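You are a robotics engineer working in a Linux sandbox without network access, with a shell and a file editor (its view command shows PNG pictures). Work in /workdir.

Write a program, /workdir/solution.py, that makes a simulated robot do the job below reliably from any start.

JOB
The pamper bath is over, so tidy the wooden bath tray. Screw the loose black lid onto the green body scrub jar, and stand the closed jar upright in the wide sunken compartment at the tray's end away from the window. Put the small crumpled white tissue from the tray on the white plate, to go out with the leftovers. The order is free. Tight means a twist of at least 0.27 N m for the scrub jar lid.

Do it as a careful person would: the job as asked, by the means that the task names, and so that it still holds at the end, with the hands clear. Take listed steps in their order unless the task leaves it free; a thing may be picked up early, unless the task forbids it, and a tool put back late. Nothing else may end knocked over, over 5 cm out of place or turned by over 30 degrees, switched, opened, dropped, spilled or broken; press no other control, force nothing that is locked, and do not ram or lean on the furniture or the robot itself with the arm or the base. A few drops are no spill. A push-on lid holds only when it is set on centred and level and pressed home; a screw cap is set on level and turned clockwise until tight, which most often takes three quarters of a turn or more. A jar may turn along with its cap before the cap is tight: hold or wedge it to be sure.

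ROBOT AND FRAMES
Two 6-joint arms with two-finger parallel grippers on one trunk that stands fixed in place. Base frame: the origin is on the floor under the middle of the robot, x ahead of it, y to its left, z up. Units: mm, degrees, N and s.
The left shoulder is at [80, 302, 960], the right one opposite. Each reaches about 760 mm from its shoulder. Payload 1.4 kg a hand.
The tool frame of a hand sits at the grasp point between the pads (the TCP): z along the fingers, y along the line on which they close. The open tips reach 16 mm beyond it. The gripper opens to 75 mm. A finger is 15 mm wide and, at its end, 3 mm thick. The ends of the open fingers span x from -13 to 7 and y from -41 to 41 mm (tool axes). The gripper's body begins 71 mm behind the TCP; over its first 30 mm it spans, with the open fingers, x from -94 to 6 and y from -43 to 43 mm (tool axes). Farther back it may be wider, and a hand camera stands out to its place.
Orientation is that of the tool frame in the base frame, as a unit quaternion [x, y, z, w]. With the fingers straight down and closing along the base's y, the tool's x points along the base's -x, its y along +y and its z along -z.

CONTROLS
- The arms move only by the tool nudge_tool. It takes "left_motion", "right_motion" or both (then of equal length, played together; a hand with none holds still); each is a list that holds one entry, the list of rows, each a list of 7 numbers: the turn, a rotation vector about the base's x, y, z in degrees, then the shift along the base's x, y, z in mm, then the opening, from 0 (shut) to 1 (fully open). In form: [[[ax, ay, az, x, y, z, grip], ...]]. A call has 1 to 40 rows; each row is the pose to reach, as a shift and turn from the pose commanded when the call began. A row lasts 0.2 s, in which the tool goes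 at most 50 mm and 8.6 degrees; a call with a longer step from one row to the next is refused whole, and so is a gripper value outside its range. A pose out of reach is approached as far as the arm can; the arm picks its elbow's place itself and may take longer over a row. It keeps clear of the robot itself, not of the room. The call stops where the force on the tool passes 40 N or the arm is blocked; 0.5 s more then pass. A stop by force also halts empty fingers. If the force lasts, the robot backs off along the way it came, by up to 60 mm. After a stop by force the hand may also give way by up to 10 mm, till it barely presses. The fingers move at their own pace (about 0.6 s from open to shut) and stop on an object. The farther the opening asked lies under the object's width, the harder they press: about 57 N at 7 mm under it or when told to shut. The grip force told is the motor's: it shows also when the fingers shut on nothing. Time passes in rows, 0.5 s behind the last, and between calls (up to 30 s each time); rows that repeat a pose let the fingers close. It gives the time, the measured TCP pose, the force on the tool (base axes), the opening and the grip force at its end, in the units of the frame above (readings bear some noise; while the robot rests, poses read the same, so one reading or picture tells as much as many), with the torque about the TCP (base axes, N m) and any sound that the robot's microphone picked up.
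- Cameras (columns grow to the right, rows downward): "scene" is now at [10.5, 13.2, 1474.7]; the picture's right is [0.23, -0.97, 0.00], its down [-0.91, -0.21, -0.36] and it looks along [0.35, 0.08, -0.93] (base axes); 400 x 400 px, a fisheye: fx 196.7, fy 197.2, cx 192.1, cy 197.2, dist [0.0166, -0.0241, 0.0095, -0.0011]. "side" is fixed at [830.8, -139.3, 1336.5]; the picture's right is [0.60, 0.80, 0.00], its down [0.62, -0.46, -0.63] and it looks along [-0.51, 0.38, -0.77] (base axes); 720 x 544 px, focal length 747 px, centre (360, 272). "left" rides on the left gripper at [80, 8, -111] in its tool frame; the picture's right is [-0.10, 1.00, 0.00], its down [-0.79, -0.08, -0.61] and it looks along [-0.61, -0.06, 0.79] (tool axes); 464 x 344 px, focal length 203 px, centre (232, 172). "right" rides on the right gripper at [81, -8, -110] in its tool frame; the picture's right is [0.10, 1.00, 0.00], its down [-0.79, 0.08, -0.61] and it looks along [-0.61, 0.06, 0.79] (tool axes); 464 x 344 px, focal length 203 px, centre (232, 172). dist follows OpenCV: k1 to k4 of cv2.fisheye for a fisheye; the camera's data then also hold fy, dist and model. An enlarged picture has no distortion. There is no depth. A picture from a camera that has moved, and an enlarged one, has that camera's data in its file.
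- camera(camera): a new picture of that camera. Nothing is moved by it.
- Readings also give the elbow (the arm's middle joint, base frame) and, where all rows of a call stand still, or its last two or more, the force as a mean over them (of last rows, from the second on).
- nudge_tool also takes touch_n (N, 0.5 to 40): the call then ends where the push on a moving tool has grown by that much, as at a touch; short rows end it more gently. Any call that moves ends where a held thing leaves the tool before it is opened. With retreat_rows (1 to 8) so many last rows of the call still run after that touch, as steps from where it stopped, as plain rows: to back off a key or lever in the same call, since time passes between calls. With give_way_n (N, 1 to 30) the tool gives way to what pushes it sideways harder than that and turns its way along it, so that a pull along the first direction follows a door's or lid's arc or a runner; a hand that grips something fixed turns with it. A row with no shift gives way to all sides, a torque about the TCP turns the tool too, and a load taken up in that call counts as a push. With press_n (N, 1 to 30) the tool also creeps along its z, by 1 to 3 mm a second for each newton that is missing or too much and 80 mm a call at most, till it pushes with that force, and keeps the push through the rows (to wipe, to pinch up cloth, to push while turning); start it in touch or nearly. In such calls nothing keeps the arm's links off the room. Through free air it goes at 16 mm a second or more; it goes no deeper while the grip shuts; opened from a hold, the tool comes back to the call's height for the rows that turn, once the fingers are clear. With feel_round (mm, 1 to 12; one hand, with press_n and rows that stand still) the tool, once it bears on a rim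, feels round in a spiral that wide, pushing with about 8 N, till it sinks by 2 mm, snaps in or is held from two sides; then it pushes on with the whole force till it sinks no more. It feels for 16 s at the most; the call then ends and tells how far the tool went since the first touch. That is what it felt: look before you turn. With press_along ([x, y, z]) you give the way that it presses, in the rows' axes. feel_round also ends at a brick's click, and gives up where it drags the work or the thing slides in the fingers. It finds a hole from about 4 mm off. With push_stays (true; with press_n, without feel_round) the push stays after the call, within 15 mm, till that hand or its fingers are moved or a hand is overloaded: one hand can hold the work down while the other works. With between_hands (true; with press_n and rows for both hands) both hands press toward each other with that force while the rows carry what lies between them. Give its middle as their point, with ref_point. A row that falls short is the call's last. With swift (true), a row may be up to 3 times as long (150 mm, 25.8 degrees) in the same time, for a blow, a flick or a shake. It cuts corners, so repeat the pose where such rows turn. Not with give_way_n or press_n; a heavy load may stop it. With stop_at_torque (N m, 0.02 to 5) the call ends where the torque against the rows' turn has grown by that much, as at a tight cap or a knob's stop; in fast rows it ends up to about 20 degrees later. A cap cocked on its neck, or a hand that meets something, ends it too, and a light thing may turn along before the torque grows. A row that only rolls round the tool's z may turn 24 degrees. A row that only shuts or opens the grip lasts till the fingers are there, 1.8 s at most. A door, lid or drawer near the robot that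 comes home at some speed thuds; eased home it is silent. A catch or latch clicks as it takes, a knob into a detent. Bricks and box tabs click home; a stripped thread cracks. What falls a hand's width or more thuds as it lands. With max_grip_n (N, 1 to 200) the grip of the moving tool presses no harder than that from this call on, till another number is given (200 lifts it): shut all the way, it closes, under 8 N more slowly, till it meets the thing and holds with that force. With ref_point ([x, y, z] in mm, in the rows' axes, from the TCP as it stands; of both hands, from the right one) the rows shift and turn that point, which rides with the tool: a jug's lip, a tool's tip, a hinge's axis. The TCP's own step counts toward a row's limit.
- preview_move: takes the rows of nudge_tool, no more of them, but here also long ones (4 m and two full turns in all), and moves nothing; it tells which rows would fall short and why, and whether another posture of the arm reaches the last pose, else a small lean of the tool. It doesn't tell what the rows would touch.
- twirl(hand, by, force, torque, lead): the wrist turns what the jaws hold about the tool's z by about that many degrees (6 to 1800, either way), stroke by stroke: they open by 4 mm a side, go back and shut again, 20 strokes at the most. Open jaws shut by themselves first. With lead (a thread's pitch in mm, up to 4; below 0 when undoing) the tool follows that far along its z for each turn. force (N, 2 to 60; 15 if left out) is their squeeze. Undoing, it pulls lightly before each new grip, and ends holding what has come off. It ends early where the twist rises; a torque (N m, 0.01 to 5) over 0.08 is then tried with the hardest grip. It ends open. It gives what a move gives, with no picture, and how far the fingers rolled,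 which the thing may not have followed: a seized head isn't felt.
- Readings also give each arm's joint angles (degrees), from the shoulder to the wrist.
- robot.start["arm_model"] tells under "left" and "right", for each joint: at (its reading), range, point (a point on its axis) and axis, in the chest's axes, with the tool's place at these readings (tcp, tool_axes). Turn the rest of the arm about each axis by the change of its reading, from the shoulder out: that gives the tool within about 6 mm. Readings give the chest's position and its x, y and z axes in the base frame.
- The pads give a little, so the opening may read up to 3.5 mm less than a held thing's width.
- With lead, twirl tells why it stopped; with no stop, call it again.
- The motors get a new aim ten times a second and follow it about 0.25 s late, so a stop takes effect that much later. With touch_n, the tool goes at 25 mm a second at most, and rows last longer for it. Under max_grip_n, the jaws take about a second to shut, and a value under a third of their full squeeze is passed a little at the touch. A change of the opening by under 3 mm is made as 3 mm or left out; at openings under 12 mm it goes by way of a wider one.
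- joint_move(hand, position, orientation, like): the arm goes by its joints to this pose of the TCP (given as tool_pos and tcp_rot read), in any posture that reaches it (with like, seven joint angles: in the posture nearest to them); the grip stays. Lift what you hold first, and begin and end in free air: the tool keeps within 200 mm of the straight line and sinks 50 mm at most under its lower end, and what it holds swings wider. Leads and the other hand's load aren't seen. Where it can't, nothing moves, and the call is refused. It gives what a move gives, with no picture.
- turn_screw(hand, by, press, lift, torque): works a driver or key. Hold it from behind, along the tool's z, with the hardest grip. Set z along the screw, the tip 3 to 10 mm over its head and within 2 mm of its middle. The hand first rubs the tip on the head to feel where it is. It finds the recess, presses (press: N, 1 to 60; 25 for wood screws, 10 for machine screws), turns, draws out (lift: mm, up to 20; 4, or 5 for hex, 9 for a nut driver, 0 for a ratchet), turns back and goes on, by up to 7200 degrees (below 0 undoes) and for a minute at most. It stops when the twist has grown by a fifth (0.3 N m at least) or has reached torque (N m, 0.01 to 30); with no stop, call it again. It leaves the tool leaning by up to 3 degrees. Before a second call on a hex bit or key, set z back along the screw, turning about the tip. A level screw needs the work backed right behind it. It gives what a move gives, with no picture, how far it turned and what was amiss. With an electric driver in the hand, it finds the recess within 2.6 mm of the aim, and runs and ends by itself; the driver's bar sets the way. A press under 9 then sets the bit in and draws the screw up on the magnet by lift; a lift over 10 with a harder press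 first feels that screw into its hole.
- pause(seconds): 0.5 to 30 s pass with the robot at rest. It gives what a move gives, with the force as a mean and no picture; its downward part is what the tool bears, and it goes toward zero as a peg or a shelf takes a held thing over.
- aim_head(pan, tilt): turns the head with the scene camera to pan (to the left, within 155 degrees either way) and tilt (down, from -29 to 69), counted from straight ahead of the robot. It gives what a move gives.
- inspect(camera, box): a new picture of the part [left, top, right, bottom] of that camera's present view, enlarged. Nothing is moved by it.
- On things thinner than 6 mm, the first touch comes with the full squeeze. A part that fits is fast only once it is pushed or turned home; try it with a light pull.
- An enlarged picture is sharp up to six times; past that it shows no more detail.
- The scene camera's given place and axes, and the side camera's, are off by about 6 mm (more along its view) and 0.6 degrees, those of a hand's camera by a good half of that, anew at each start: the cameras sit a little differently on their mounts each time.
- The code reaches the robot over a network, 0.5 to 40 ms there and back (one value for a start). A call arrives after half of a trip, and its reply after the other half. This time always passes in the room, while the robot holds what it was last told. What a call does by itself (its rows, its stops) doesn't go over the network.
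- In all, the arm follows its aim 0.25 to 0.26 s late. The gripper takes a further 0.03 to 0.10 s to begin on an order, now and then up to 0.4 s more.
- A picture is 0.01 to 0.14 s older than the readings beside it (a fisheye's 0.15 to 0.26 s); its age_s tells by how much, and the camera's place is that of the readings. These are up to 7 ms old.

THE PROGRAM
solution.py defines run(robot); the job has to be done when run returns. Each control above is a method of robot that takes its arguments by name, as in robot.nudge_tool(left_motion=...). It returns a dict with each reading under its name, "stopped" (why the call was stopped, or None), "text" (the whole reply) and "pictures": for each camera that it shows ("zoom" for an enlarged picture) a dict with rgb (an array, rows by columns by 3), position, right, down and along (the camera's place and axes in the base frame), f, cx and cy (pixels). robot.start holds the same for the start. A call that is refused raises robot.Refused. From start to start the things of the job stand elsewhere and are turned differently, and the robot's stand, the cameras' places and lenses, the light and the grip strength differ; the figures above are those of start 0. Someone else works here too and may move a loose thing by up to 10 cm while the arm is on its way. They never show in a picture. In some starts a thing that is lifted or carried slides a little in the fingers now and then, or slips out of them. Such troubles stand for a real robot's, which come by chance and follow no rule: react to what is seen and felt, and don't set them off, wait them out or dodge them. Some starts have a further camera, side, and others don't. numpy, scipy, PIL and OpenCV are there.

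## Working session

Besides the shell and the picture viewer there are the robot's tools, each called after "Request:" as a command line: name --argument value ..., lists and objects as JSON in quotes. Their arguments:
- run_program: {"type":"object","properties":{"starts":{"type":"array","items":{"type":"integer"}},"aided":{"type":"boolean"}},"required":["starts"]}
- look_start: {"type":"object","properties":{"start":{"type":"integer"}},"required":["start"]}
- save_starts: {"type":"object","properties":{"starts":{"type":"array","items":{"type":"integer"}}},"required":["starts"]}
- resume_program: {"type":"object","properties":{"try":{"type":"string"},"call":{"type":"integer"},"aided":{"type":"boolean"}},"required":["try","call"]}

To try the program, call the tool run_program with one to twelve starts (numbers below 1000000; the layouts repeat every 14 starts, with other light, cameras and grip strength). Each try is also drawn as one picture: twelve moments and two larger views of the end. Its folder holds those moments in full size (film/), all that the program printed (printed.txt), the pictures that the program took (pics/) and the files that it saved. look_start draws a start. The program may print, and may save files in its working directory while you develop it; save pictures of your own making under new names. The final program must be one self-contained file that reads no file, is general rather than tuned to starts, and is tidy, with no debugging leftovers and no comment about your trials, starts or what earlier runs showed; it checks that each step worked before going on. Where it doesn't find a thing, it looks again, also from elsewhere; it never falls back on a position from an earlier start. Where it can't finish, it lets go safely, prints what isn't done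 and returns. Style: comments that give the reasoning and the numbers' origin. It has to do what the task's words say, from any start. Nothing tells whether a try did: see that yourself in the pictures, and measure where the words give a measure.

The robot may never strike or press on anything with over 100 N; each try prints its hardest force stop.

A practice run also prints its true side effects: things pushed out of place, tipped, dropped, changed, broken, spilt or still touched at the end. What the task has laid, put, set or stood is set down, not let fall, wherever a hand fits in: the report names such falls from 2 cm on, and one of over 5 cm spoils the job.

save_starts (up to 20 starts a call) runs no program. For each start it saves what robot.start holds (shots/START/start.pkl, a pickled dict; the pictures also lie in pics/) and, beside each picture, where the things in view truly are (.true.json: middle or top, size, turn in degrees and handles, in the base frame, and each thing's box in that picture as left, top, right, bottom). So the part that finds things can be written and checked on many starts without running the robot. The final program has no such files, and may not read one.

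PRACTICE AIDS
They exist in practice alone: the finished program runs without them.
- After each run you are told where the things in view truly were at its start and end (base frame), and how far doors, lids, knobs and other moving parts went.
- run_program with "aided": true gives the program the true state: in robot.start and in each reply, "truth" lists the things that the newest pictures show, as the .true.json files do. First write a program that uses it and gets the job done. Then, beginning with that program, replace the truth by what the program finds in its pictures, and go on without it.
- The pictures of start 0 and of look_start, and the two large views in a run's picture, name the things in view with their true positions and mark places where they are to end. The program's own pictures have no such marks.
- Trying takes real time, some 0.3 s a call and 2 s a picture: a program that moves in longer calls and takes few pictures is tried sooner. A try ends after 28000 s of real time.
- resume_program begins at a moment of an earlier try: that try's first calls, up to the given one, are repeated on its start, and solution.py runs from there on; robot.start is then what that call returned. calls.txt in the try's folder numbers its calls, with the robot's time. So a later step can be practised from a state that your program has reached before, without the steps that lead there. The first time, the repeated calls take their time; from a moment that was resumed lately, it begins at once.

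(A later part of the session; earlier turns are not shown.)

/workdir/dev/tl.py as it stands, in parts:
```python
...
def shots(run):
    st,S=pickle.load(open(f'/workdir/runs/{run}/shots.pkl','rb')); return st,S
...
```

```bash
cd /workdir && cat src/60_jar.py
```

```text
# ---------------------------------------------------------------- the jar

NECK_GRIP = 3.0        # TCP over the rim: the pads then lie on the neck and miss the wider body
LID_GRIP = 19.0        # TCP over the lid's lower edge: the tips end 2 mm above it
JAR_WEIGHT = 3.0
CLOSED_HEIGHT = 85.0
HOOK_TIP, HOOK_DEPTH = 20.0, 6.5     # the lid's tilt while it is hooked on, and its low edge's depth under the rim
HOLD_HEADING = 68.0    # from here the right hand passes between the robot's shoulder and the tray's corner
HOLD_TILT, HOLD_LEAN = 20.0, 67.0    # together nearly square, so that the left hand can turn above the right
HOLD_HEIGHT = 618.0    # the tilted jar's bottom then clears the tray's bars by 10 mm
# The driving arm reads the lid's 0.27 N m plus its own friction, the holding arm reads it less its friction.
TIGHT_DRIVING, TIGHT_HOLDING, TWIST_LIMIT = 0.58, 0.33, 0.85


class JarJob:
    """The lid is as wide as the open hand, and the light jar spins along well before the lid is tight.

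    So the jar goes into the compartment first, which makes room to slide the hand onto the lid. The lid is started
    there, lifted with the jar, and tightened in the air while the right hand holds the jar from the side.
    """

    name = "closing the scrub jar and standing it in the end compartment"

    def __init__(self, bench):
        self.bench, self.left, self.right = bench, bench.left, bench.right
        self.lean = None            # of the hand against the level lid
        self.lid_in_hand = None     # middle of the lid's top, in tool axes
        self.axis_in_hand = None

    def work(self):
        self.bench.overlook()
        self.move_jar()
        self.take_lid()
        self.put_lid()
        self.start_thread()
        self.tighten()
        self.stand_jar()

    @property
    def across(self):
        """Heading across the tray, which is nearly straight away from the left shoulder."""
        return self.bench.tray.heading - 90

    @property
    def slot(self):
        return self.bench.tray.point(0, SLOT, FLOOR)

    def jar_body(self):
        return self.bench.jar + drum(JAR_RADIUS + 3, 0, JAR_HEIGHT + 3)

    def lid_body(self):
        return self.left.to_world(self.lid_in_hand) + drum(LID_RADIUS + 3, -LID_HEIGHT - 2, 2)

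    def level_with(self, seen, height):
        """A thing seen at another height than its known one shows the hand's own error; returns its place."""
        self.left.correct(np.zeros(3), (height - seen[2]) * UP)
        return at_height(seen, height)

    def see_mouth(self, view, span):
        """Update the open jar's place from a look down on it."""
        bench = self.bench
        rim = bench.jar + JAR_HEIGHT * UP
        seen = sure(find_mouth(view, rim, (span, span, 4)), 0.45)
        if seen is None:
            raise Trouble("the jar is not where it was")
        bench.jar = self.level_with(seen, rim[2]) - JAR_HEIGHT * UP

    def move_jar(self):
        """Carry the open jar by its neck into the compartment."""
        bench, left = self.bench, self.left
        frame = attitude(self.across, 16)
        for height, span in ((45, 30), (24, 12)):
            left.settle(bench.jar + (JAR_HEIGHT + height) * UP, frame, within=3, speed=15, tries=2)
            bench.register(left, [self.jar_body()])
            self.see_mouth(bench.look(left, CLOSE_UP), span)
        grip = bench.jar + (JAR_HEIGHT + NECK_GRIP) * UP
        left.settle(grip + 19 * UP, frame, within=1.2)
        left.settle(grip, frame, within=2.0, speed=5, tries=2)
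        left.jaws(0.0)
        if not 62 < left.read("grip_width") < 71:
            raise Trouble("the fingers missed the jar's neck")
        in_hand = left.to_tool(bench.jar)
        left.load = JAR_WEIGHT
        left.go(left.position + 20 * UP, frame, speed=6)
        standing = self.slot - frame.apply(in_hand)
        left.go(standing + (DECK - FLOOR + 20) * UP, frame, speed=12)
        bench.register(left, [left.to_world(in_hand) + drum(JAR_RADIUS + 5, 0, JAR_HEIGHT + 3)])
        self.lower(standing, frame)
        bench.jar = at_height(left.to_world(in_hand), FLOOR)
        left.release()
        left.go(left.position + 40 * UP, frame, speed=8)
        self.see_mouth(bench.look(left, CLOSE_UP), 12)

    def lower(self, standing, frame):
        """Lower the jar between the compartment's walls until the floor bears it."""
        left = self.left
        left.settle(standing + 30 * UP, frame, within=2.5)
        left.go(standing + 4 * UP, frame, speed=5)
        left.go(standing - UP, frame, speed=2, push=JAR_WEIGHT + 1.5)
        if left.position[2] > standing[2] + 8:
            raise Trouble("the jar does not sink to the compartment's floor")

    def lid_approach(self):
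        """Heading and lean from which the hand can slide onto the lid."""
        bench = self.bench
        posts = bench.posts() + [(bench.jar, JAR_RADIUS, FLOOR, FLOOR + JAR_HEIGHT)]
        cloud, grip, best = hand_cloud(75), at_height(bench.lid, DECK + LID_GRIP), (-np.inf,)
        for lean in (22, 26, 30, 16):
            for swing in (0, 15, -15, 30, -30, 45, -45, 60, -60, 75, -75, 90, -90):
                heading = self.across + swing
                frame, ahead = attitude(heading, lean), level(heading)
                if bench.reach(self.left, grip + 8 * ahead, frame) > 4:
                    room = min(bench.clearance(grip + way * ahead + frame.apply(cloud), posts) for way in (-28, -12, 4))
                    if room > 7:
                        return heading, lean
                    best = max(best, (room, heading, lean))
        if best[0] < 0:
            raise Trouble("the hand has no room round the lid")
        return best[1:]

    def see_lid(self, box, span, enough=0.55):
        bench = self.bench
        seen = sure(fit_lid(bench.look(self.left, box), bench.lid, span), enough)
        if seen is None:
            raise Trouble("the lid is not where it was")
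        bench.lid = self.level_with(seen, bench.lid[2])

    def take_lid(self):
        """Come down behind the lid and slide on: the lid then finds its own way between the fingers."""
        bench, left = self.bench, self.left
        heading, self.lean = self.lid_approach()
        frame, ahead = attitude(heading, self.lean), level(heading)
        bench.travel(left, bench.lid - 28 * ahead + 70 * UP, frame, height=700)
        bench.register(left, [self.jar_body()])
        for height, span in ((26, 30), (LID_GRIP - LID_HEIGHT, 12)):
            self.see_lid(CLOSE_UP, span)
            left.settle(bench.lid - 28 * ahead + height * UP, frame, within=1.5, speed=6, tries=3)
        left.go(at_height(bench.lid, DECK + LID_GRIP) + 2 * ahead, frame, speed=4, touching=True)
        left.jaws(0.0)
        if not 70 < left.read("grip_width") < 74.6:
            raise Trouble("the fingers missed the lid")
        self.see_lid(GRIP_VIEW, 16, 0.25)
        self.lid_in_hand = left.to_tool(bench.lid) * [1, 0, 1]
        self.axis_in_hand = left.orientation.inv().apply(UP)
        left.go(left.position + 30 * UP, frame, speed=8)

    def hooked(self, edge, tip):
        """The hand's pose that has the lid tipped up by `tip`, its rear lower inner edge at `edge`."""
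        frame = attitude(self.across, self.lean + tip)
        axis = frame.apply(self.axis_in_hand)
        top = edge + THREAD_RADIUS * np.cross(level(self.across + 90), axis) + LID_HEIGHT * axis
        return top - frame.apply(self.lid_in_hand), frame

    def put_lid(self):
        """Hook the tilted lid behind the neck, draw it forward and close it like a hinge.

        The lid fits within a millimetre, which the arm cannot hit; this way its skirt centres the jar instead.
        """
        bench, left = self.bench, self.left
        ahead = level(self.across)
        for _ in range(4):
            rim = bench.jar + JAR_HEIGHT * UP
            bench.travel(left, *self.hooked(rim + 20 * UP + 6 * ahead, 0), height=690, speed=15)
            view = bench.register(left, [self.jar_body(), self.lid_body()])
            view.hide(self.lid_body())
            self.see_mouth(view, 20)
            bench.look(left, GRIP_VIEW)
            rim = bench.jar + JAR_HEIGHT * UP
            edge = rim - THREAD_RADIUS * ahead - HOOK_DEPTH * UP
            left.settle(*self.hooked(edge - 14 * ahead + 17 * UP, HOOK_TIP), within=2, tries=3)
            left.settle(*self.hooked(edge - 14 * ahead, HOOK_TIP), speed=4, within=1.5, tries=2)
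            left.go(*self.hooked(edge + 8 * ahead, HOOK_TIP), speed=2, touching=True)
            left.follow([self.hooked(edge + (8 + 3 * s) * ahead, HOOK_TIP * (1 - s)) for s in eased(12)], touching=True)
            left.go(left.position - 2 * UP - 2 * ahead, speed=1.5, push=3.0)
            # On the rim the lid stands its full height above it; over the neck it sinks by 8 mm.
            if left.to_world(self.lid_in_hand)[2] < rim[2] + LID_HEIGHT - 4:
                return
            left.go(left.position + 20 * UP, speed=4)
        raise Trouble("the lid does not sink onto the neck")

    def start_thread(self):
        """Wind the wrist back, then screw as far as it goes; pressing down keeps the jar from turning along."""
        left = self.left
        pivot = left.to_world(self.lid_in_hand)
        left.sweep(pivot, UP, left.sweep_room(pivot, UP, 1), push=3.0)
        left.sweep(pivot, UP, -left.sweep_room(pivot, UP, -1), push=12.0)
        self.axis_in_hand = left.orientation.inv().apply(UP)

    def hanging(self):
        """Bottom and axis of the jar as it hangs from the lid."""
        axis = self.left.orientation.apply(self.axis_in_hand)
        return self.left.to_world(self.lid_in_hand) - CLOSED_HEIGHT * axis, axis

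    def carrying(self, bottom, heading, tilt):
        """The hand's pose that holds the closed jar there, its top tilted away from the right hand."""
        frame = turn(tilt * level(HOLD_HEADING + 90)) * attitude(heading, self.lean)
        return bottom + frame.apply(CLOSED_HEIGHT * self.axis_in_hand - self.lid_in_hand), frame

    def swing_jar(self, heading, tilt):
        """Turn and tilt the hanging jar above the compartment."""
        left = self.left
        left.sweep(*self.hanging(), heading - left.heading)
        left.settle(*self.carrying(at_height(self.slot, HOLD_HEIGHT), heading, tilt), within=2, tries=2)
        self.bench.register(left, [self.hanging()[0] + drum(JAR_RADIUS + 15, 0, CLOSED_HEIGHT)])

    def tighten(self):
        left = self.left
        left.go(left.position, touching=True)
        left.load = JAR_WEIGHT
        left.go(left.position + (HOLD_HEIGHT - FLOOR - 4) * UP, speed=6)
        for _ in range(3):
            self.swing_jar(HOLD_HEADING - 15, HOLD_TILT)
            self.hold_jar()
            tight = self.screw()
            self.let_go_of_jar()
            if tight:
                return
        raise Trouble("the lid does not get tight")

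    def beside(self, distance, rise):
        """The right hand's pose that far from the hanging jar's axis, leaning as far as its wrist allows."""
        bottom, axis = self.hanging()
        position = bottom + 16 * axis - distance * level(HOLD_HEADING) + rise * UP
        for lean in np.arange(HOLD_LEAN, 30, -1):
            if self.bench.reach(self.right, position, attitude(HOLD_HEADING, lean)) > 3:
                break
        return position, attitude(HOLD_HEADING, lean)

    def hold_jar(self):
        """Steer the right hand onto the hanging jar by its label."""
        right, (bottom, axis) = self.right, self.hanging()
        right.opening = 1.0
        right.go(*self.beside(150, 60))
        for distance, rise, span in ((115, 10, 36), (65, 12, 12)):
            right.settle(*self.beside(distance, rise), within=2.5, speed=12, tries=3)
            (seen, seen_axis), match = fit_label(self.bench.look(right, SIDE_VIEW), bottom, axis, span)
            if match < 0.3:
                raise Trouble("the jar does not hang from the lid")
            swing = 0.7 * np.degrees(np.cross(seen_axis, axis))
            right.correct(swing, bottom - right.position - turn(swing).apply(seen - right.position))
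        right.settle(*self.beside(42, 10), within=1.5, tries=3)
        # The fingertips stop just short of the jar's widest place, which would only barely pass between them.
        right.go(*self.beside(19, 7), speed=4)
        right.jaws(0.0)
        if not 66 < right.read("grip_width") < 74:
            raise Trouble("the right hand missed the jar")

    def screw(self):
        """Turn the lid step by step until both arms feel it tight; False if the wrist runs out first."""
        left, right = self.left, self.right
        pivot, axis = self.hanging()
        arm, frame, room = left.position - pivot, left.orientation, left.sweep_room(pivot, axis, -1)
        driving = 0.0
        for _ in range(50):
            done = -(left.orientation * frame.inv()).as_rotvec(degrees=True) @ axis % 360
            # The wrist is a spring: aiming a set angle past the lid bounds the twist that it can exert.
            aim = (done + 20) % 360 - 20 + driving / STIFFNESS[-1] + (9 if driving < 0.25 else 3)
            if aim > room:
                return False
            swing = turn(-aim * axis)
            left.go(pivot + swing.apply(arm), swing * frame, touching=True)
            right.reply = left.reply
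            driving, holding = left.twist(pivot, axis), -right.twist(pivot, axis)
            if driving > TIGHT_DRIVING and holding > TIGHT_HOLDING:
                return True
            if driving > TWIST_LIMIT:
                break
        raise Trouble("something other than the thread holds the lid back")

    def let_go_of_jar(self):
        """Unwind the left wrist first, or the jar would snap round as the right hand opens."""
        left, right = self.left, self.right
        left.go(left.position, touching=True)
        right.reply = left.reply
        right.jaws(1.0)
        right.go(*self.beside(65, 12), speed=6)
        right.go(*self.beside(150, 60))
        left.reply = right.reply

    def stand_jar(self):
        bench, left = self.bench, self.left
        self.swing_jar(self.across, 0)
        standing, frame = self.carrying(self.slot, self.across, 0)
        self.lower(standing, frame)
        bench.jar = at_height(self.hanging()[0], FLOOR)
        left.release()
        # Back and up at once: the gap to the round lid opens either way.
        left.go(left.position - 14 * level(self.across) + 20 * UP, speed=3)
```

```bash
cd /workdir && cat src/70_tissue.py dev/dbg.py dev/r1.py build
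```

```text
# ---------------------------------------------------------------- the tissue

TISSUE_OPENING = 54.0    # a little more than its longest side, and still slim enough for the things beside it
TISSUE_GRIP = 10.0
TISSUE_LIFT = 40.0       # clears wrapper, rails and the plate's rim, yet a slip would be no real fall


class TissueJob:
    """The tissue lies beside the wine glass, so the hand comes in flat from the side, under the bowl."""

    name = "putting the tissue on the plate"

    def __init__(self, bench):
        self.bench, self.left = bench, bench.left
        self.wrapper = None

    def work(self):
        spot = find_free_spot(self.bench.overlook(), self.bench.plate)
        self.take()
        self.put(spot)

    def room(self, position, frame):
        """How much the hand in this pose has to spare, each thing counted by what a touch would do to it."""
        bench = self.bench
        if bench.reach(self.left, position, frame) < 6:
            return -np.inf
        cloud = hand_cloud(TISSUE_OPENING)
        points = position + frame.apply(cloud)
        plate, *glass = bench.posts()
        room = min(distance(points, glass), bench.clearance(points[cloud[:, 2] < -15], [plate]) + 10)
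        if self.wrapper is not None:
            dome = [(self.wrapper, WRAPPER_RADIUS, DECK, self.wrapper[2] + 4),
                    (self.wrapper, 0.65 * WRAPPER_RADIUS, DECK, DECK + WRAPPER_HEIGHT)]
            room = min(room, 20 + distance(points, dome))
        return room

    def approach(self, place, leans, enough):
        """Heading and lean with the most room at this place; of equal ones, that straight from the shoulder."""
        natural = azimuth(place - self.left.chain.points[0])
        room, heading, lean = max((min(self.room(place, attitude(natural + swing, lean)), enough) - 0.01 * abs(swing)
                                   - 0.01 * lean, natural + swing, lean) for swing in range(-72, 73, 8) for lean in leans)
        if room < 8:
            raise Trouble("the hand has no room there")
        return heading, lean

    def hover(self, heading, rise, leans):
        """Go to a pose behind and above the tissue, as upright as the glass and the arm's reach allow, and look."""
        bench, left = self.bench, self.left
        for back in (50, 75, 100):
            for lean in leans:
                position, frame = bench.tissue - back * level(heading) + rise * UP, attitude(heading, lean)
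                if self.room(position, frame) > 25:
                    left.settle(position, frame, within=4, speed=18, tries=2)
                    return bench.close_up(left, bench.register(left), bench.tissue)
        raise Trouble("the hand has no room above the tissue")

    def take(self):
        bench, left = self.bench, self.left
        left.opening = TISSUE_OPENING / 75
        view = self.hover(azimuth(bench.tissue - left.chain.points[0]) - 20, 160, (20, 26, 32))
        bench.tissue = sure(find_tissue(view, bench.tissue, 30), 0.5)
        if bench.tissue is None:
            raise Trouble("the tissue is not where it was")
        self.wrapper = sure(find_wrapper(view, bench.tissue, 70), 0.5)
        heading, lean = self.approach(bench.tissue + 3 * UP, range(24, 61, 4), 26)
        frame, ahead, aside = attitude(heading, lean), level(heading), level(heading + 90)
        # From this low the picture tells the tissue's bearing well, but not its distance.
        seen = sure(find_tissue(self.hover(heading, 105, (min(lean, 38), lean)), bench.tissue, 20), 0.4)
        if seen is None:
            raise Trouble("the tissue is not where it was")
        grip = bench.tissue + aside * ((seen - bench.tissue) @ aside) + 3 * UP - 3 * ahead
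        left.settle(grip - 28 * ahead + 32 * UP, frame, within=2, speed=12, tries=3)
        left.go(grip, frame, speed=5, touching=True)
        left.jaws(0.0, max_grip_n=TISSUE_GRIP)
        if left.read("grip_width") < 8:
            raise Trouble("the fingers missed the tissue")
        left.go(left.position - 6 * ahead + TISSUE_LIFT * UP, frame, speed=6)

    def put(self, spot):
        bench, left = self.bench, self.left
        down = at_height(spot, PLATE_WELL + TISSUE_HEIGHT / 2 + 3)
        frame = attitude(*self.approach(down, (32, 36, 40), 20))
        above = at_height(down, left.position[2])
        left.go((left.position + above) / 2, speed=12)   # out from under the glass before the hand rights itself
        left.go(above, frame, speed=12)
        if left.read("grip_width") < 8:
            raise Trouble("the tissue has slipped out")
        left.settle(down + 12 * UP, frame, within=3, tries=2)
        left.go(down, frame, speed=3, push=1.0)
        left.jaws(min(left.read("grip_width") + 16, 75) / 75, max_grip_n=200)
        left.go(left.position + 45 * UP - 20 * level(left.heading), speed=6)


# ================= development only =================
import pickle, sys, traceback
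np.set_printoptions(precision=1, suppress=True, linewidth=200)
class Spy:
    def __init__(s, robot):
        s.r, s.start, s.Refused, s.n, s.truth, s.shots = robot, robot.start, robot.Refused, 0, {}, []
        s.note(robot.start)
    def note(s, rep):
        for t in rep.get('truth') or []: s.truth[t['name']] = t
    def __getattr__(s, name):
        if name.startswith('__'): raise AttributeError(name)
        f = getattr(s.r, name)
        def call(**kw):
            rep = f(**kw); s.n += 1; s.note(rep); s.last = rep
            if 'left_tool_pos' in rep: TRACE.append(dict(n=s.n, name=name, who=[f.name for f in traceback.extract_stack()[:-1] if f.name not in ('<lambda>', 'drive', 'run', '<module>', '_run_module_as_main', '_run_code', 'main')][-6:], kw={k: v for k, v in kw.items() if 'motion' not in k}, truth={t['name']: t for t in rep.get('truth') or []}, tool=BENCH and (BENCH.left.skew, BENCH.left.offset), **{k: v for k, v in rep.items() if k not in ('pictures', 'truth')}))
            if rep.get('stopped'): print('   STOP', name, rep['stopped'])
            for line in rep['text'].split('\n'):
                if any(w in line.lower() for w in ('sound', 'heard', 'thud', 'click', 'crack', 'slid', 'slip')): print('   TEXT', s.n, line[:200])
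            return rep
        return call
SPY = None; BENCH = None; SHOTS = []; TRACE = []
def true_tray():
    c = np.array(SPY.truth["bath tray's end compartment"]['top']); k = round((c[0] - 368) / 35.36)
    return Tray(np.array([589.8 + 35.36 * k, 320.8 - 35.36 * k, 0]) - 402.8 * level(45), 45)
def tru(name):
    t = SPY.truth.get(name)
    return 'n/a' if not t or "bath tray's end compartment" not in SPY.truth else f"{true_tray().local(np.array(t['centre']))} t{t['tilt']} y{t['yaw']:.0f}"
def loc(p): return None if p is None or BENCH.tray is None else BENCH.tray.local(p)
def armtxt(A): return f"{A.side[0].upper()} {loc(A.position)} h{A.heading:.0f} w{A.read('grip_width'):.1f} F{A.read('ft_force')} Tz{A.read('ft_torque')[2]:.2f}"
_look = Bench.seen
def seen(self, arm, picture):
    v = _look(self, arm, picture)
    if not SHOTS or SHOTS[-1]['picture'] is not picture:
        SHOTS.append(dict(picture=picture, n=SPY.n, where=sys._getframe(2).f_code.co_name))
        if VERBOSE: print(f"  [{len(SHOTS)-1}] {SHOTS[-1]['where']}", armtxt(arm), '| jar', tru('body scrub jar'), 'lid', tru('scrub jar lid')) if SHOTS[-1]['where'] not in ('take', 'put', 'hover', 'close_up') else print(f"  [{len(SHOTS)-1}]", armtxt(arm), f"lean {np.degrees(np.arccos(-arm.orientation.apply(UP)[2])):.0f}", '| tis', tru('crumpled tissue'), 'wr', tru('crumpled wrapper'))
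    SHOTS[-1].update(arm={k: x for k, x in arm.__dict__.items() if k not in ('robot', 'reply')}, reply={k: x for k, x in arm.reply.items() if k != 'pictures'}, truth=dict(SPY.truth), bench={k: x for k, x in self.__dict__.items() if k in ('plate', 'jar', 'lid', 'tissue', 'glass')}, tray=(self.tray.end, self.tray.heading))
    SHOTS[-1]['arm'].pop('chain')
    return v
Bench.seen = seen
_cor = Arm.correct
def correct(self, r, s):
    _cor(self, r, s)
    if VERBOSE and np.any(r): print('     corr', r, s, 'skew', self.skew.as_rotvec(degrees=True), f"m{sys._getframe(1).f_locals.get('match', 0):.2f}")
Arm.correct = correct
def wrapfind(name):
    f = globals()[name]
    def g(*a, **k):
        r = f(*a, **k)
        if VERBOSE and BENCH.tray is not None: print('     ' + name, loc(r[0]), f'{r[1]:.2f}')
        return r
    globals()[name] = g
for _n in ('find_mouth', 'fit_lid', 'find_tissue', 'find_wrapper'): wrapfind(_n)
_fl = fit_label
def fit_label(view, guess, axis, span):
    r = _fl(view, guess, axis, span)
    if VERBOSE: print('     fit_label', loc(r[0][0]) - loc(guess), (r[0][1] - axis) * 57, f'{r[1]:.2f}')
    return r
_tw = Arm.twist
def twist(self, p, a):
    r = _tw(self, p, a)
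    if VERBOSE: print(f'{r:.2f}', end=' ' if self.side == 'left' else f' h{BENCH.left.heading:.0f} | ')
    return r
Arm.twist = twist
def plain(o): return {k: (('tray', v.end, v.heading) if isinstance(v, Tray) else {a: b for a, b in v.items() if a != 'pictures'} if k == 'reply' else v) for k, v in o.__dict__.items() if k not in ('robot', 'left', 'right', 'bench', 'chain')}
def drive(robot, steps, resume=None):
    global SPY, BENCH
    base = 0
    if resume:
        state = pickle.load(open(f'/workdir/runs/{resume[0]}/{resume[1]}.pkl', 'rb')); base = state['n']
        SPY = Spy(robot); SPY.start = state['start']; SPY.n = base; SPY.truth = state['truth']
    else: SPY = Spy(robot)
    BENCH = Bench(SPY); jobs = [JarJob(BENCH)] + ([TissueJob(BENCH)] if 'TissueJob' in globals() else [])
    objs = [BENCH, BENCH.left, BENCH.right] + jobs
    if resume:
        for o, d in zip(objs, state['objs']): o.__dict__.update({k: Tray(*v[1:]) if isinstance(v, tuple) and v and isinstance(v[0], str) else v for k, v in d.items()})
    try:
        for name, step in steps:
            step(BENCH, *jobs)
            print(f'== {name} call {SPY.n} t{BENCH.left.reply["time_s"]}', armtxt(BENCH.left), '| jar', tru('body scrub jar'), 'lid', tru('scrub jar lid'))
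            pickle.dump(dict(n=SPY.n, start=SPY.start, truth=SPY.truth, objs=[plain(o) for o in objs]), open(name + '.pkl', 'wb'))
    except Exception:
        print(traceback.format_exc()[-330:]); print(armtxt(BENCH.left), armtxt(BENCH.right))
        SPY.camera(camera='left'); print('jar', tru('body scrub jar'), 'lid', tru('scrub jar lid'))
    pickle.dump((SPY.start, SHOTS), open('shots.pkl', 'wb')); pickle.dump(TRACE, open('trace.pkl', 'wb'))
VERBOSE = True
def s0(b, j, t):
    b.calibrate(b.left); b.calibrate(b.right); b.survey(); print('lens', b.left.lens, b.right.lens, loc(b.jar), loc(b.lid), loc(b.tissue)); b.overlook()
def m(name): return (name, lambda b, j, t: getattr(j, name)())
def fin(b, j, t):
    b.close_up(b.left, b.overlook(), b.plate); b.survey()
def run(robot):
    drive(robot, [('survey', s0)] + [m(n) for n in 'move_jar take_lid put_lid start_thread tighten stand_jar'.split()] + [('survey2', lambda b, j, t: b.survey()), ('tissue', lambda b, j, t: t.work()), ('fin', fin)])
    print(' ' * 2500)
#!/bin/bash
# ./build -> final program; ./build rN -> development run with dev/dbg.py + dev/rN.py
cd /workdir
if [ -z "$1" ]; then cat src/*.py > solution.py; else cat src/*.py dev/dbg.py dev/$1.py > solution.py; fi
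python3 -m py_compile solution.py && wc -l solution.py
```

```bash
cd /workdir; ls dev; cat dev/sm.py dev/ev.py dev/tl.py dev/sv.py dev/w5.py
```

```text
a2.py
a5.py
an.py
arm2.py
ba.pkl
ba2.pkl
dbg.py
e1.py
e10.py
e11.py
e12.py
e13.py
e14.py
e15.py
e16.py
e17.py
e18.py
e2.py
e3.py
e4.py
e5.py
e6.py
e7.py
e8.py
e9.py
err.pkl
ev.py
lib.py
r1.py
r2.py
r3.py
r4.py
r5.py
reg.pkl
shape.py
sm.py
sv.py
t1.py
t10.py
t11.py
t2.py
t3.py
t4.py
t5.py
t6.py
t7.py
t8.py
t9.py
tl.py
u1.py
u2.py
u3.py
u4.py
u5.py
v1.py
v2.py
w1.py
w2.py
w3.py
w4.py
w5.py
from tl import *
import re,os
for d in sorted(glob.glob(f'/workdir/runs/{sys.argv[1]}_start*'),key=lambda s:int(s.split('start')[-1])):
    txt=open(d+'/printed.txt').read(); TR=pickle.load(open(d+'/trace.pkl','rb'))
    mn=lambda pat:(lambda v: f"{min(v):.2f}" if v else '-')([float(x) for x in re.findall(pat,txt)])
    rel=[];last=None;tot=0;on=False;stage={}
    for r in TR:
        T=r['truth']
        if 'body scrub jar' in T and 'scrub jar lid' in T:
            j,l=T['body scrub jar'],T['scrub jar lid']; a=j['yaw']-l['yaw']
            if np.linalg.norm(np.array(j['centre'])-l['centre'])<42.5:
                if last is not None: tot+=(a-last+180)%360-180
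                last=a
                for w in r['who']: stage[w]=(round(tot),round(np.linalg.norm(np.array(j['centre'])-l['centre']),1))
    tw=re.findall(r'([\d.-]+) ([\d.-]+) h([\d-]+) \|',txt)
    print(d.split('/')[-1],'reg',mn(r'skew .* m([\d.]+)\n(?! +corr)'),'mouth',mn(r'find_mouth .*\] ([\d.]+)'),'lid',re.findall(r'fit_lid .*\] ([\d.]+)',txt),'label',mn(r'fit_label .*\] ([\d.]+)'),'tis',re.findall(r'find_tissue .*\] ([\d.]+)',txt),'hooks',txt.count('] put_lid')//2,'holds',txt.count('] hold_jar')//2,'tw',tw[-1:],[stage.get(k) for k in('put_lid','start_thread','screw','stand_jar')],'ERR' if 'Trouble' in txt or 'Error' in txt else '', 'TEXT' if 'TEXT' in txt else '')
from tl import *
# events: things that move while not in the hand, or shift in the hand
for d in sorted(glob.glob(f'/workdir/runs/{sys.argv[1]}_start*'),key=lambda s:int(s.split('start')[-1])):
    TR=pickle.load(open(d+'/trace.pkl','rb')); out=[]
    for name in ('body scrub jar','scrub jar lid','crumpled tissue','crumpled wrapper','snack plate','wine glass','bath tray'):
        prev=None
        for r in TR:
            t=r['truth'].get(name)
            if not t: continue
            R=Rotation.from_quat(r['left_tcp_rot']); c=np.array(t['centre']); sk,off=r['tool']
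            tcp=np.array(r['left_tool_pos'])+off+(sk*R).apply(WRIST_TO_TCP)-R.apply(WRIST_TO_TCP)
            h=(sk*R).inv().apply(c-tcp); cur=(c,h,r,t)
            if prev:
                dw=np.linalg.norm(c-prev[0]); dh=np.linalg.norm(h-prev[1])
                if dw>7 and dh>float(sys.argv[2]): out.append(f"  {name[-6:]} call {r['n']} {'>'.join(r['who'][:3])} world {c-prev[0]} hand {prev[1]}->{h} w{prev[2]['left_grip_width']}->{r['left_grip_width']} tilt {prev[3]['tilt']}->{t['tilt']}")
            prev=cur
    print(d.split('/')[-1]); print('\n'.join(o for o in out if 'take_lid>go>follow world' not in o or 'w75.0->75.0' not in o)[:1500])
# offline harness: loads src into one namespace
import glob,pickle,time,sys
for f in sorted(glob.glob('/workdir/src/*.py')): exec(compile(open(f).read(),f,'exec'))
np.set_printoptions(precision=1,suppress=True,linewidth=170)
STARTS=(5,22,7,0,34,11); S2=np.sqrt(.5)
class FakeRobot:
    def __init__(s,st): s.start=st
def loadlog(s,run='024'):
    st,log=pickle.load(open(f'/workdir/runs/{run}_start{s}/log.pkl','rb'))
    T={t['name']:t for t in st['truth']}
    k=round((T["bath tray's end compartment"]['top'][0]-368)/35.36)
    c=np.array([589.8+35.36*k,320.8-35.36*k,0])
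    return st,log,T,c
def show(view,g=0.5): return np.ascontiguousarray((255*(view.rgb/255)**g).astype(np.uint8)[...,::-1])
def dots(im,view,P,col=(0,255,0),sc=1):
    for u,v in view.project(np.asarray(P,float).reshape(-1,3)):
        u=(u+.5)*sc-.5; v=(v+.5)*sc-.5
        if 0<=u<im.shape[1]-1 and 0<=v<im.shape[0]-1:
            if sc>1: cv2.circle(im,(int(round(u)),int(round(v))),1,col,-1)
            else: im[int(round(v)),int(round(u))]=col
def big(view,sc=2,g=0.5): return cv2.resize(show(view,g),None,fx=sc,fy=sc,interpolation=cv2.INTER_CUBIC)
def grid(ims,cols,f='/workdir/v.png'):
    ims=list(ims)
    while len(ims)%cols: ims.append(np.zeros_like(ims[0]))
    cv2.imwrite(f,np.vstack([np.hstack(ims[i:i+cols]) for i in range(0,len(ims),cols)]))
def shots(run):
    st,S=pickle.load(open(f'/workdir/runs/{run}/shots.pkl','rb')); return st,S
def shot(st,S,i):
    d=S[i]; A=Arm(FakeRobot(st),d['arm']['side']); A.__dict__.update(d['arm']); A.reply=d['reply']; v=View(d['picture'],A)
    for part in hand_shape(A.read('grip_width')): v.hide(A.to_world(part))
    tray=Tray(*d['tray']); T=d['truth']; c=np.array(T["bath tray's end compartment"]['top']); k=round((c[0]-368)/35.36)
    tt=Tray(np.array([589.8+35.36*k,320.8-35.36*k,0])-402.8*level(45),45)
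    return A,v,tray,d['bench'],(lambda n: tray.point(*tt.local(np.array(T[n]['centre']))))
from tl import *
# sv.py run cols i j k ... : shows shots with the tray outline
st,S=shots(sys.argv[1]); ims=[]
for i in map(int,sys.argv[3:]):
    A,v,tray,b,tru=shot(st,S,i); im=show(v); dots(im,v,tray.outline(v.eye)[0]); dots(im,v,b['plate']+ring(PLATE_RADIUS))
    im=cv2.resize(im,(464,344)); cv2.putText(im,f"{i} {S[i]['where']}",(3,12),0,.45,(0,255,255)); ims.append(im)
grid(ims,int(sys.argv[2]))
from tl import *
def tilted(axis, t): return turn(t).apply(axis)
def fit5(view, guess, axis, spread):
    points, ahead = circle(LID_RADIUS, count=64)
    base = Rotation.align_vectors([axis],[UP])[0]
    def outline(c):
        r = turn([c[3],c[4],0])*base
        return guess + c[:3] + r.apply(points), r.apply(ahead)
    c, m = view.fit(view.blue, outline, np.zeros(5), np.array([5,5,5,spread,spread]), 8)
    return guess+c[:3], c[3:], m
rows={}; ims=[]
for d in sorted(glob.glob('/workdir/runs/039_start*')+glob.glob('/workdir/runs/040_start*')):
    run=d.split('/')[-1]
    if '4315' in run: continue
    st,S=shots(run); J=pickle.load(open(d+'/take_lid.pkl','rb'))['objs'][3]
    idx=[i for i,x in enumerate(S) if x['where']=='see_lid']; pl=[i for i,x in enumerate(S) if x['where']=='put_lid']
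    for tag,i in zip(('far','near','grip','air'),idx+[pl[1]]):
        A,v,tray,b,tru=shot(st,S,i); ax=np.array([level(-45),level(45),UP])
        g=A.to_world(J['lid_in_hand']) if tag=='air' else find_lid(v,b['lid'],30 if tag=='far' else 16)[0]
        p3,_,m3=fit5(v,g,UP,.01); p,t,m=fit5(v,g,UP,6.)
        rows.setdefault(tag,[]).append(np.r_[ax@(p3-g),m3*100,ax@(p-p3),ax[:2,:2]@t,m*100])
        if tag=='air' and len(ims)<8: im=show(v); dots(im,v,p+turn([*t,0]).apply(ring(LID_RADIUS))); ims.append(cv2.resize(im,(464,344)))
    TR=pickle.load(open(d+'/trace.pkl','rb')); R=[r for r in TR if 'put_lid' in r['who'] and 'settle' in r['who']][-1]
    rows.setdefault('hook',[]).append(ax@(np.array(R['truth']['scrub jar lid']['centre'])-R['truth']['body scrub jar']['centre']))
for k,v in rows.items(): v=np.array(v); print(k,'\n mean',v.mean(0),'\n std ',v.std(0),'\n min ',v.min(0),'\n max ',v.max(0))
grid(ims,4)
```

```bash
cd /workdir && ls runs | tail -15; ls runs/040_start4315 runs/040_start4315/film; cat runs/040_start4315/printed.txt | head -50; cat runs/040_start4315/calls.txt | cut -c1-160 | head -40
```

```text
039_start5
039_start6
039_start7
039_start8
039_start9
040_start100921
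040_start1012
040_start2113
040_start3214
040_start4315
040_start5416
040_start6517
040_start70618
040_start80719
040_start90820
runs/040_start4315:
calls.txt
film
film.png
pics
printed.txt
shots.pkl
solution.py
survey.pkl
trace.pkl

runs/040_start4315/film:
00_0s.png
01_7s.png
02_7s.png
03_14s.png
04_14s.png
05_21s.png
06_21s.png
07_26s.png
08_26s.png
09_32s.png
10_32s.png
11_32s.png
     find_tissue [-79.3 482.7 604. ] 0.80
lens [  86.9   10.3 -117.1] [  80.1   -8.9 -108.5] [-41.1 193.3 588. ] [ 49.3 196.9 602. ] [-79.3 482.7 604. ]
  [0] overlook L [  9.1 188.5 770.3] h-45 w74.9 F[-5.4  2.6  1.5] Tz0.09 | jar [-40.8 193.1 629. ] t0 y-51 lid [ 49.7 198.7 595. ] t0 y-45
     corr [-0.5 -0.3  2.8] [-1.5  6.3  2.3] skew [-0.5 -0.3  2.8] m0.93
== survey call 8 t14.2 L [  3.6 192.  772.6] h-42 w74.9 F[-5.4  2.6  1.5] Tz0.09 | jar [-40.8 193.1 629. ] t0 y-51 lid [ 49.7 198.7 595. ] t0 y-45
  [1] move_jar L [-44.4 191.5 712.9] h-45 w74.9 F[-2.  -0.2  1.7] Tz-0.02 | jar [-40.8 193.1 629. ] t0 y-51 lid [ 49.7 198.7 595. ] t0 y-45
     corr [ 0.  -0.1 -0.3] [-2.4 -1.9  1.1] skew [-0.5 -0.4  2.5] m0.94
  [2] move_jar L [-44.8 188.4 714. ] h-45 w74.9 F[-2.  -0.2  1.7] Tz-0.02 | jar [-40.8 193.1 629. ] t0 y-51 lid [ 49.7 198.7 595. ] t0 y-45
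     find_mouth [-41.8 192.2 670.5] 0.59
  [3] move_jar L [-42.3 193.  693.6] h-44 w74.9 F[-3.6  0.3  1.9] Tz-0.05 | jar [-40.8 193.1 629. ] t0 y-51 lid [ 49.7 198.7 595. ] t0 y-45
     corr [-0.   0.1 -0.1] [-0.2 -0.3  0.4] skew [-0.5 -0.3  2.4] m0.90
  [4] move_jar L [-42.2 192.7 694. ] h-44 w74.9 F[-3.6  0.3  1.9] Tz-0.05 | jar [-40.8 193.1 629. ] t0 y-51 lid [ 49.7 198.7 595. ] t0 y-45
     find_mouth [-41.6 192.1 670.2] 0.62
   STOP nudge_tool stopped in row 9 (left hand): the held thing left the tool; the commanded pose is now the measured one
ands + commands[-1:])
    ~~~~~~~~~^^^^^^^^^^^^^^^^^^^^^^^^^^
  File "solution.py", line 180, in send
    raise Trouble(f"the {self.side} arm was stopped: {self.reply['stopped']}")
<run_path>.Trouble: the left arm was stopped: stopped in row 9 (left hand): the held thing left the tool; the commanded pose is now the measured one

L [ -5.7 121.5 696.3] h-45 w0.0 F[ 2.4 -0.2 -0.7] Tz0.02 R [ 206.4 -226.2  850.2] h20 w74.9 F[ 3.3  0.5 -1.7] Tz-0.05
jar [-28.1 156.3 631. ] t5 y-48 lid [ 49.7 198.7 595. ] t0 y-45
                                                                                                                                                                                                                                                                                                                                                                                                                                                                                                                                                                                                                                                                                                                                                                                                                                                                                                                                                                                                                                                                                                                                                                                                                                                                                                                                                                                   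                                                                                                                                                                                                                                                                                                                                                                                                                                                                                                                                                                                                                                                                                                                                                                                                                                                                                                                                                                                                                                                                                                                                                                                                                 
1 0.1 s inspect
2 0.2 s inspect
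3 3.7 s nudge_tool
4 6.7 s nudge_tool
5 8.0 s aim_head
6 8.1 s inspect
7 14.2 s nudge_tool
8 14.2 s camera
9 17.0 s nudge_tool
10 18.6 s nudge_tool
11 18.6 s camera
12 18.7 s inspect
13 20.6 s nudge_tool
14 20.6 s camera
15 20.7 s inspect
16 22.3 s nudge_tool
17 23.8 s nudge_tool
18 26.0 s nudge_tool
19 27.1 s nudge_tool
20 29.3 s nudge_tool
21 31.5 s nudge_tool
22 31.5 s camera
```

View /workdir/runs/040_start4315/film.png

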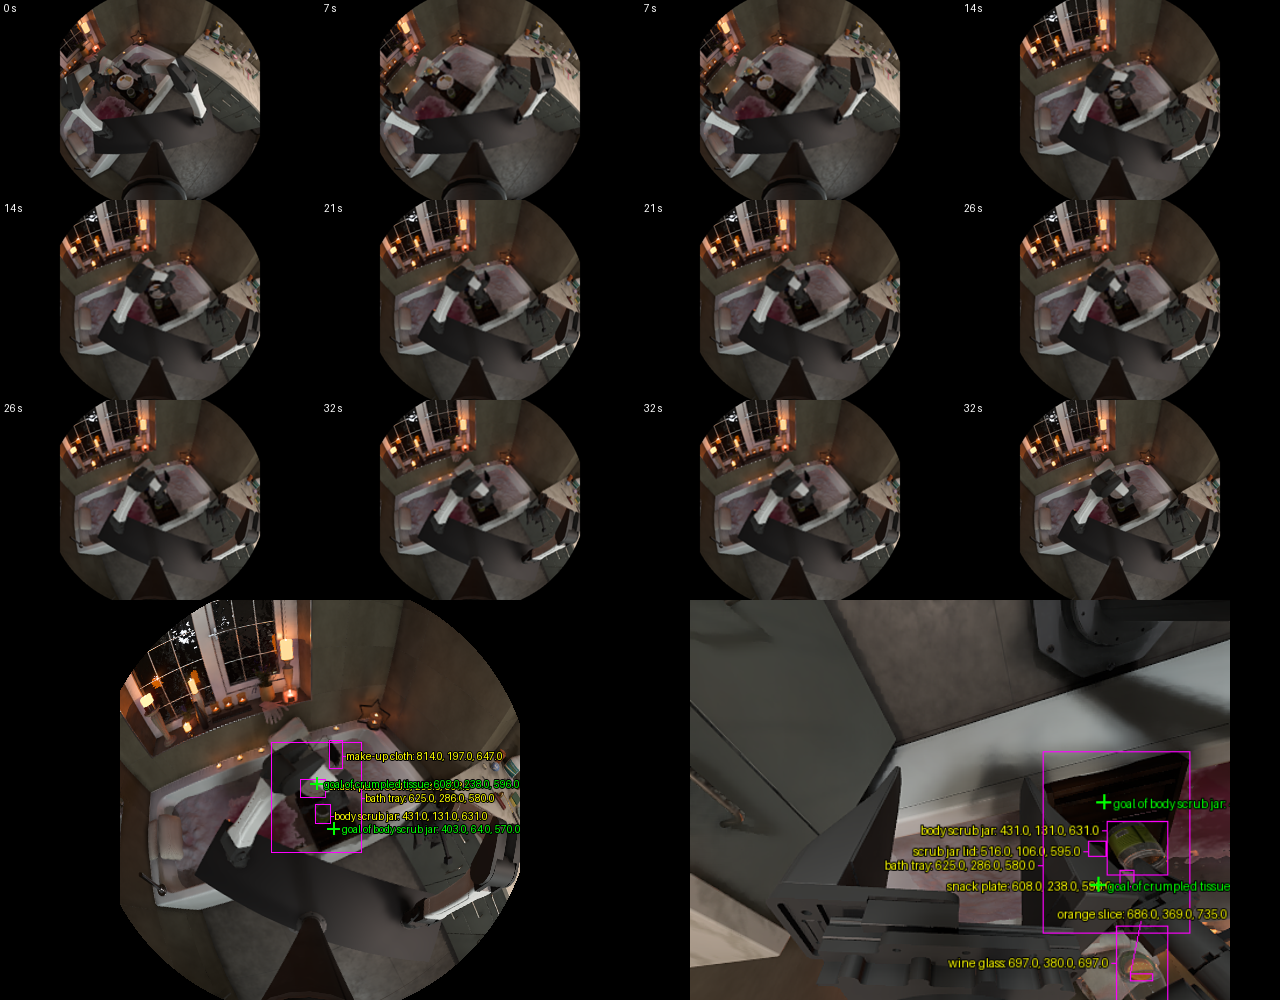

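```bash
cd /workdir/dev && python3 sv.py 040_start1012 4 0 1 2 4 5 6 7 8 9 10 11 12 && python3 - <<'E'
from tl import *
st,S=shots('040_start1012')
print([(i,s['where']) for i,s in enumerate(S)])
E
```

```text
[(0, 'overlook'), (1, 'move_jar'), (2, 'move_jar'), (3, 'move_jar'), (4, 'move_jar'), (5, 'move_jar'), (6, 'move_jar'), (7, 'take_lid'), (8, 'see_lid'), (9, 'see_lid'), (10, 'see_lid'), (11, 'put_lid'), (12, 'put_lid'), (13, 'swing_jar'), (14, 'hold_jar'), (15, 'hold_jar'), (16, 'swing_jar'), (17, 'overlook'), (18, 'hover'), (19, 'close_up'), (20, 'hover'), (21, 'close_up'), (22, 'overlook'), (23, 'close_up')]
```

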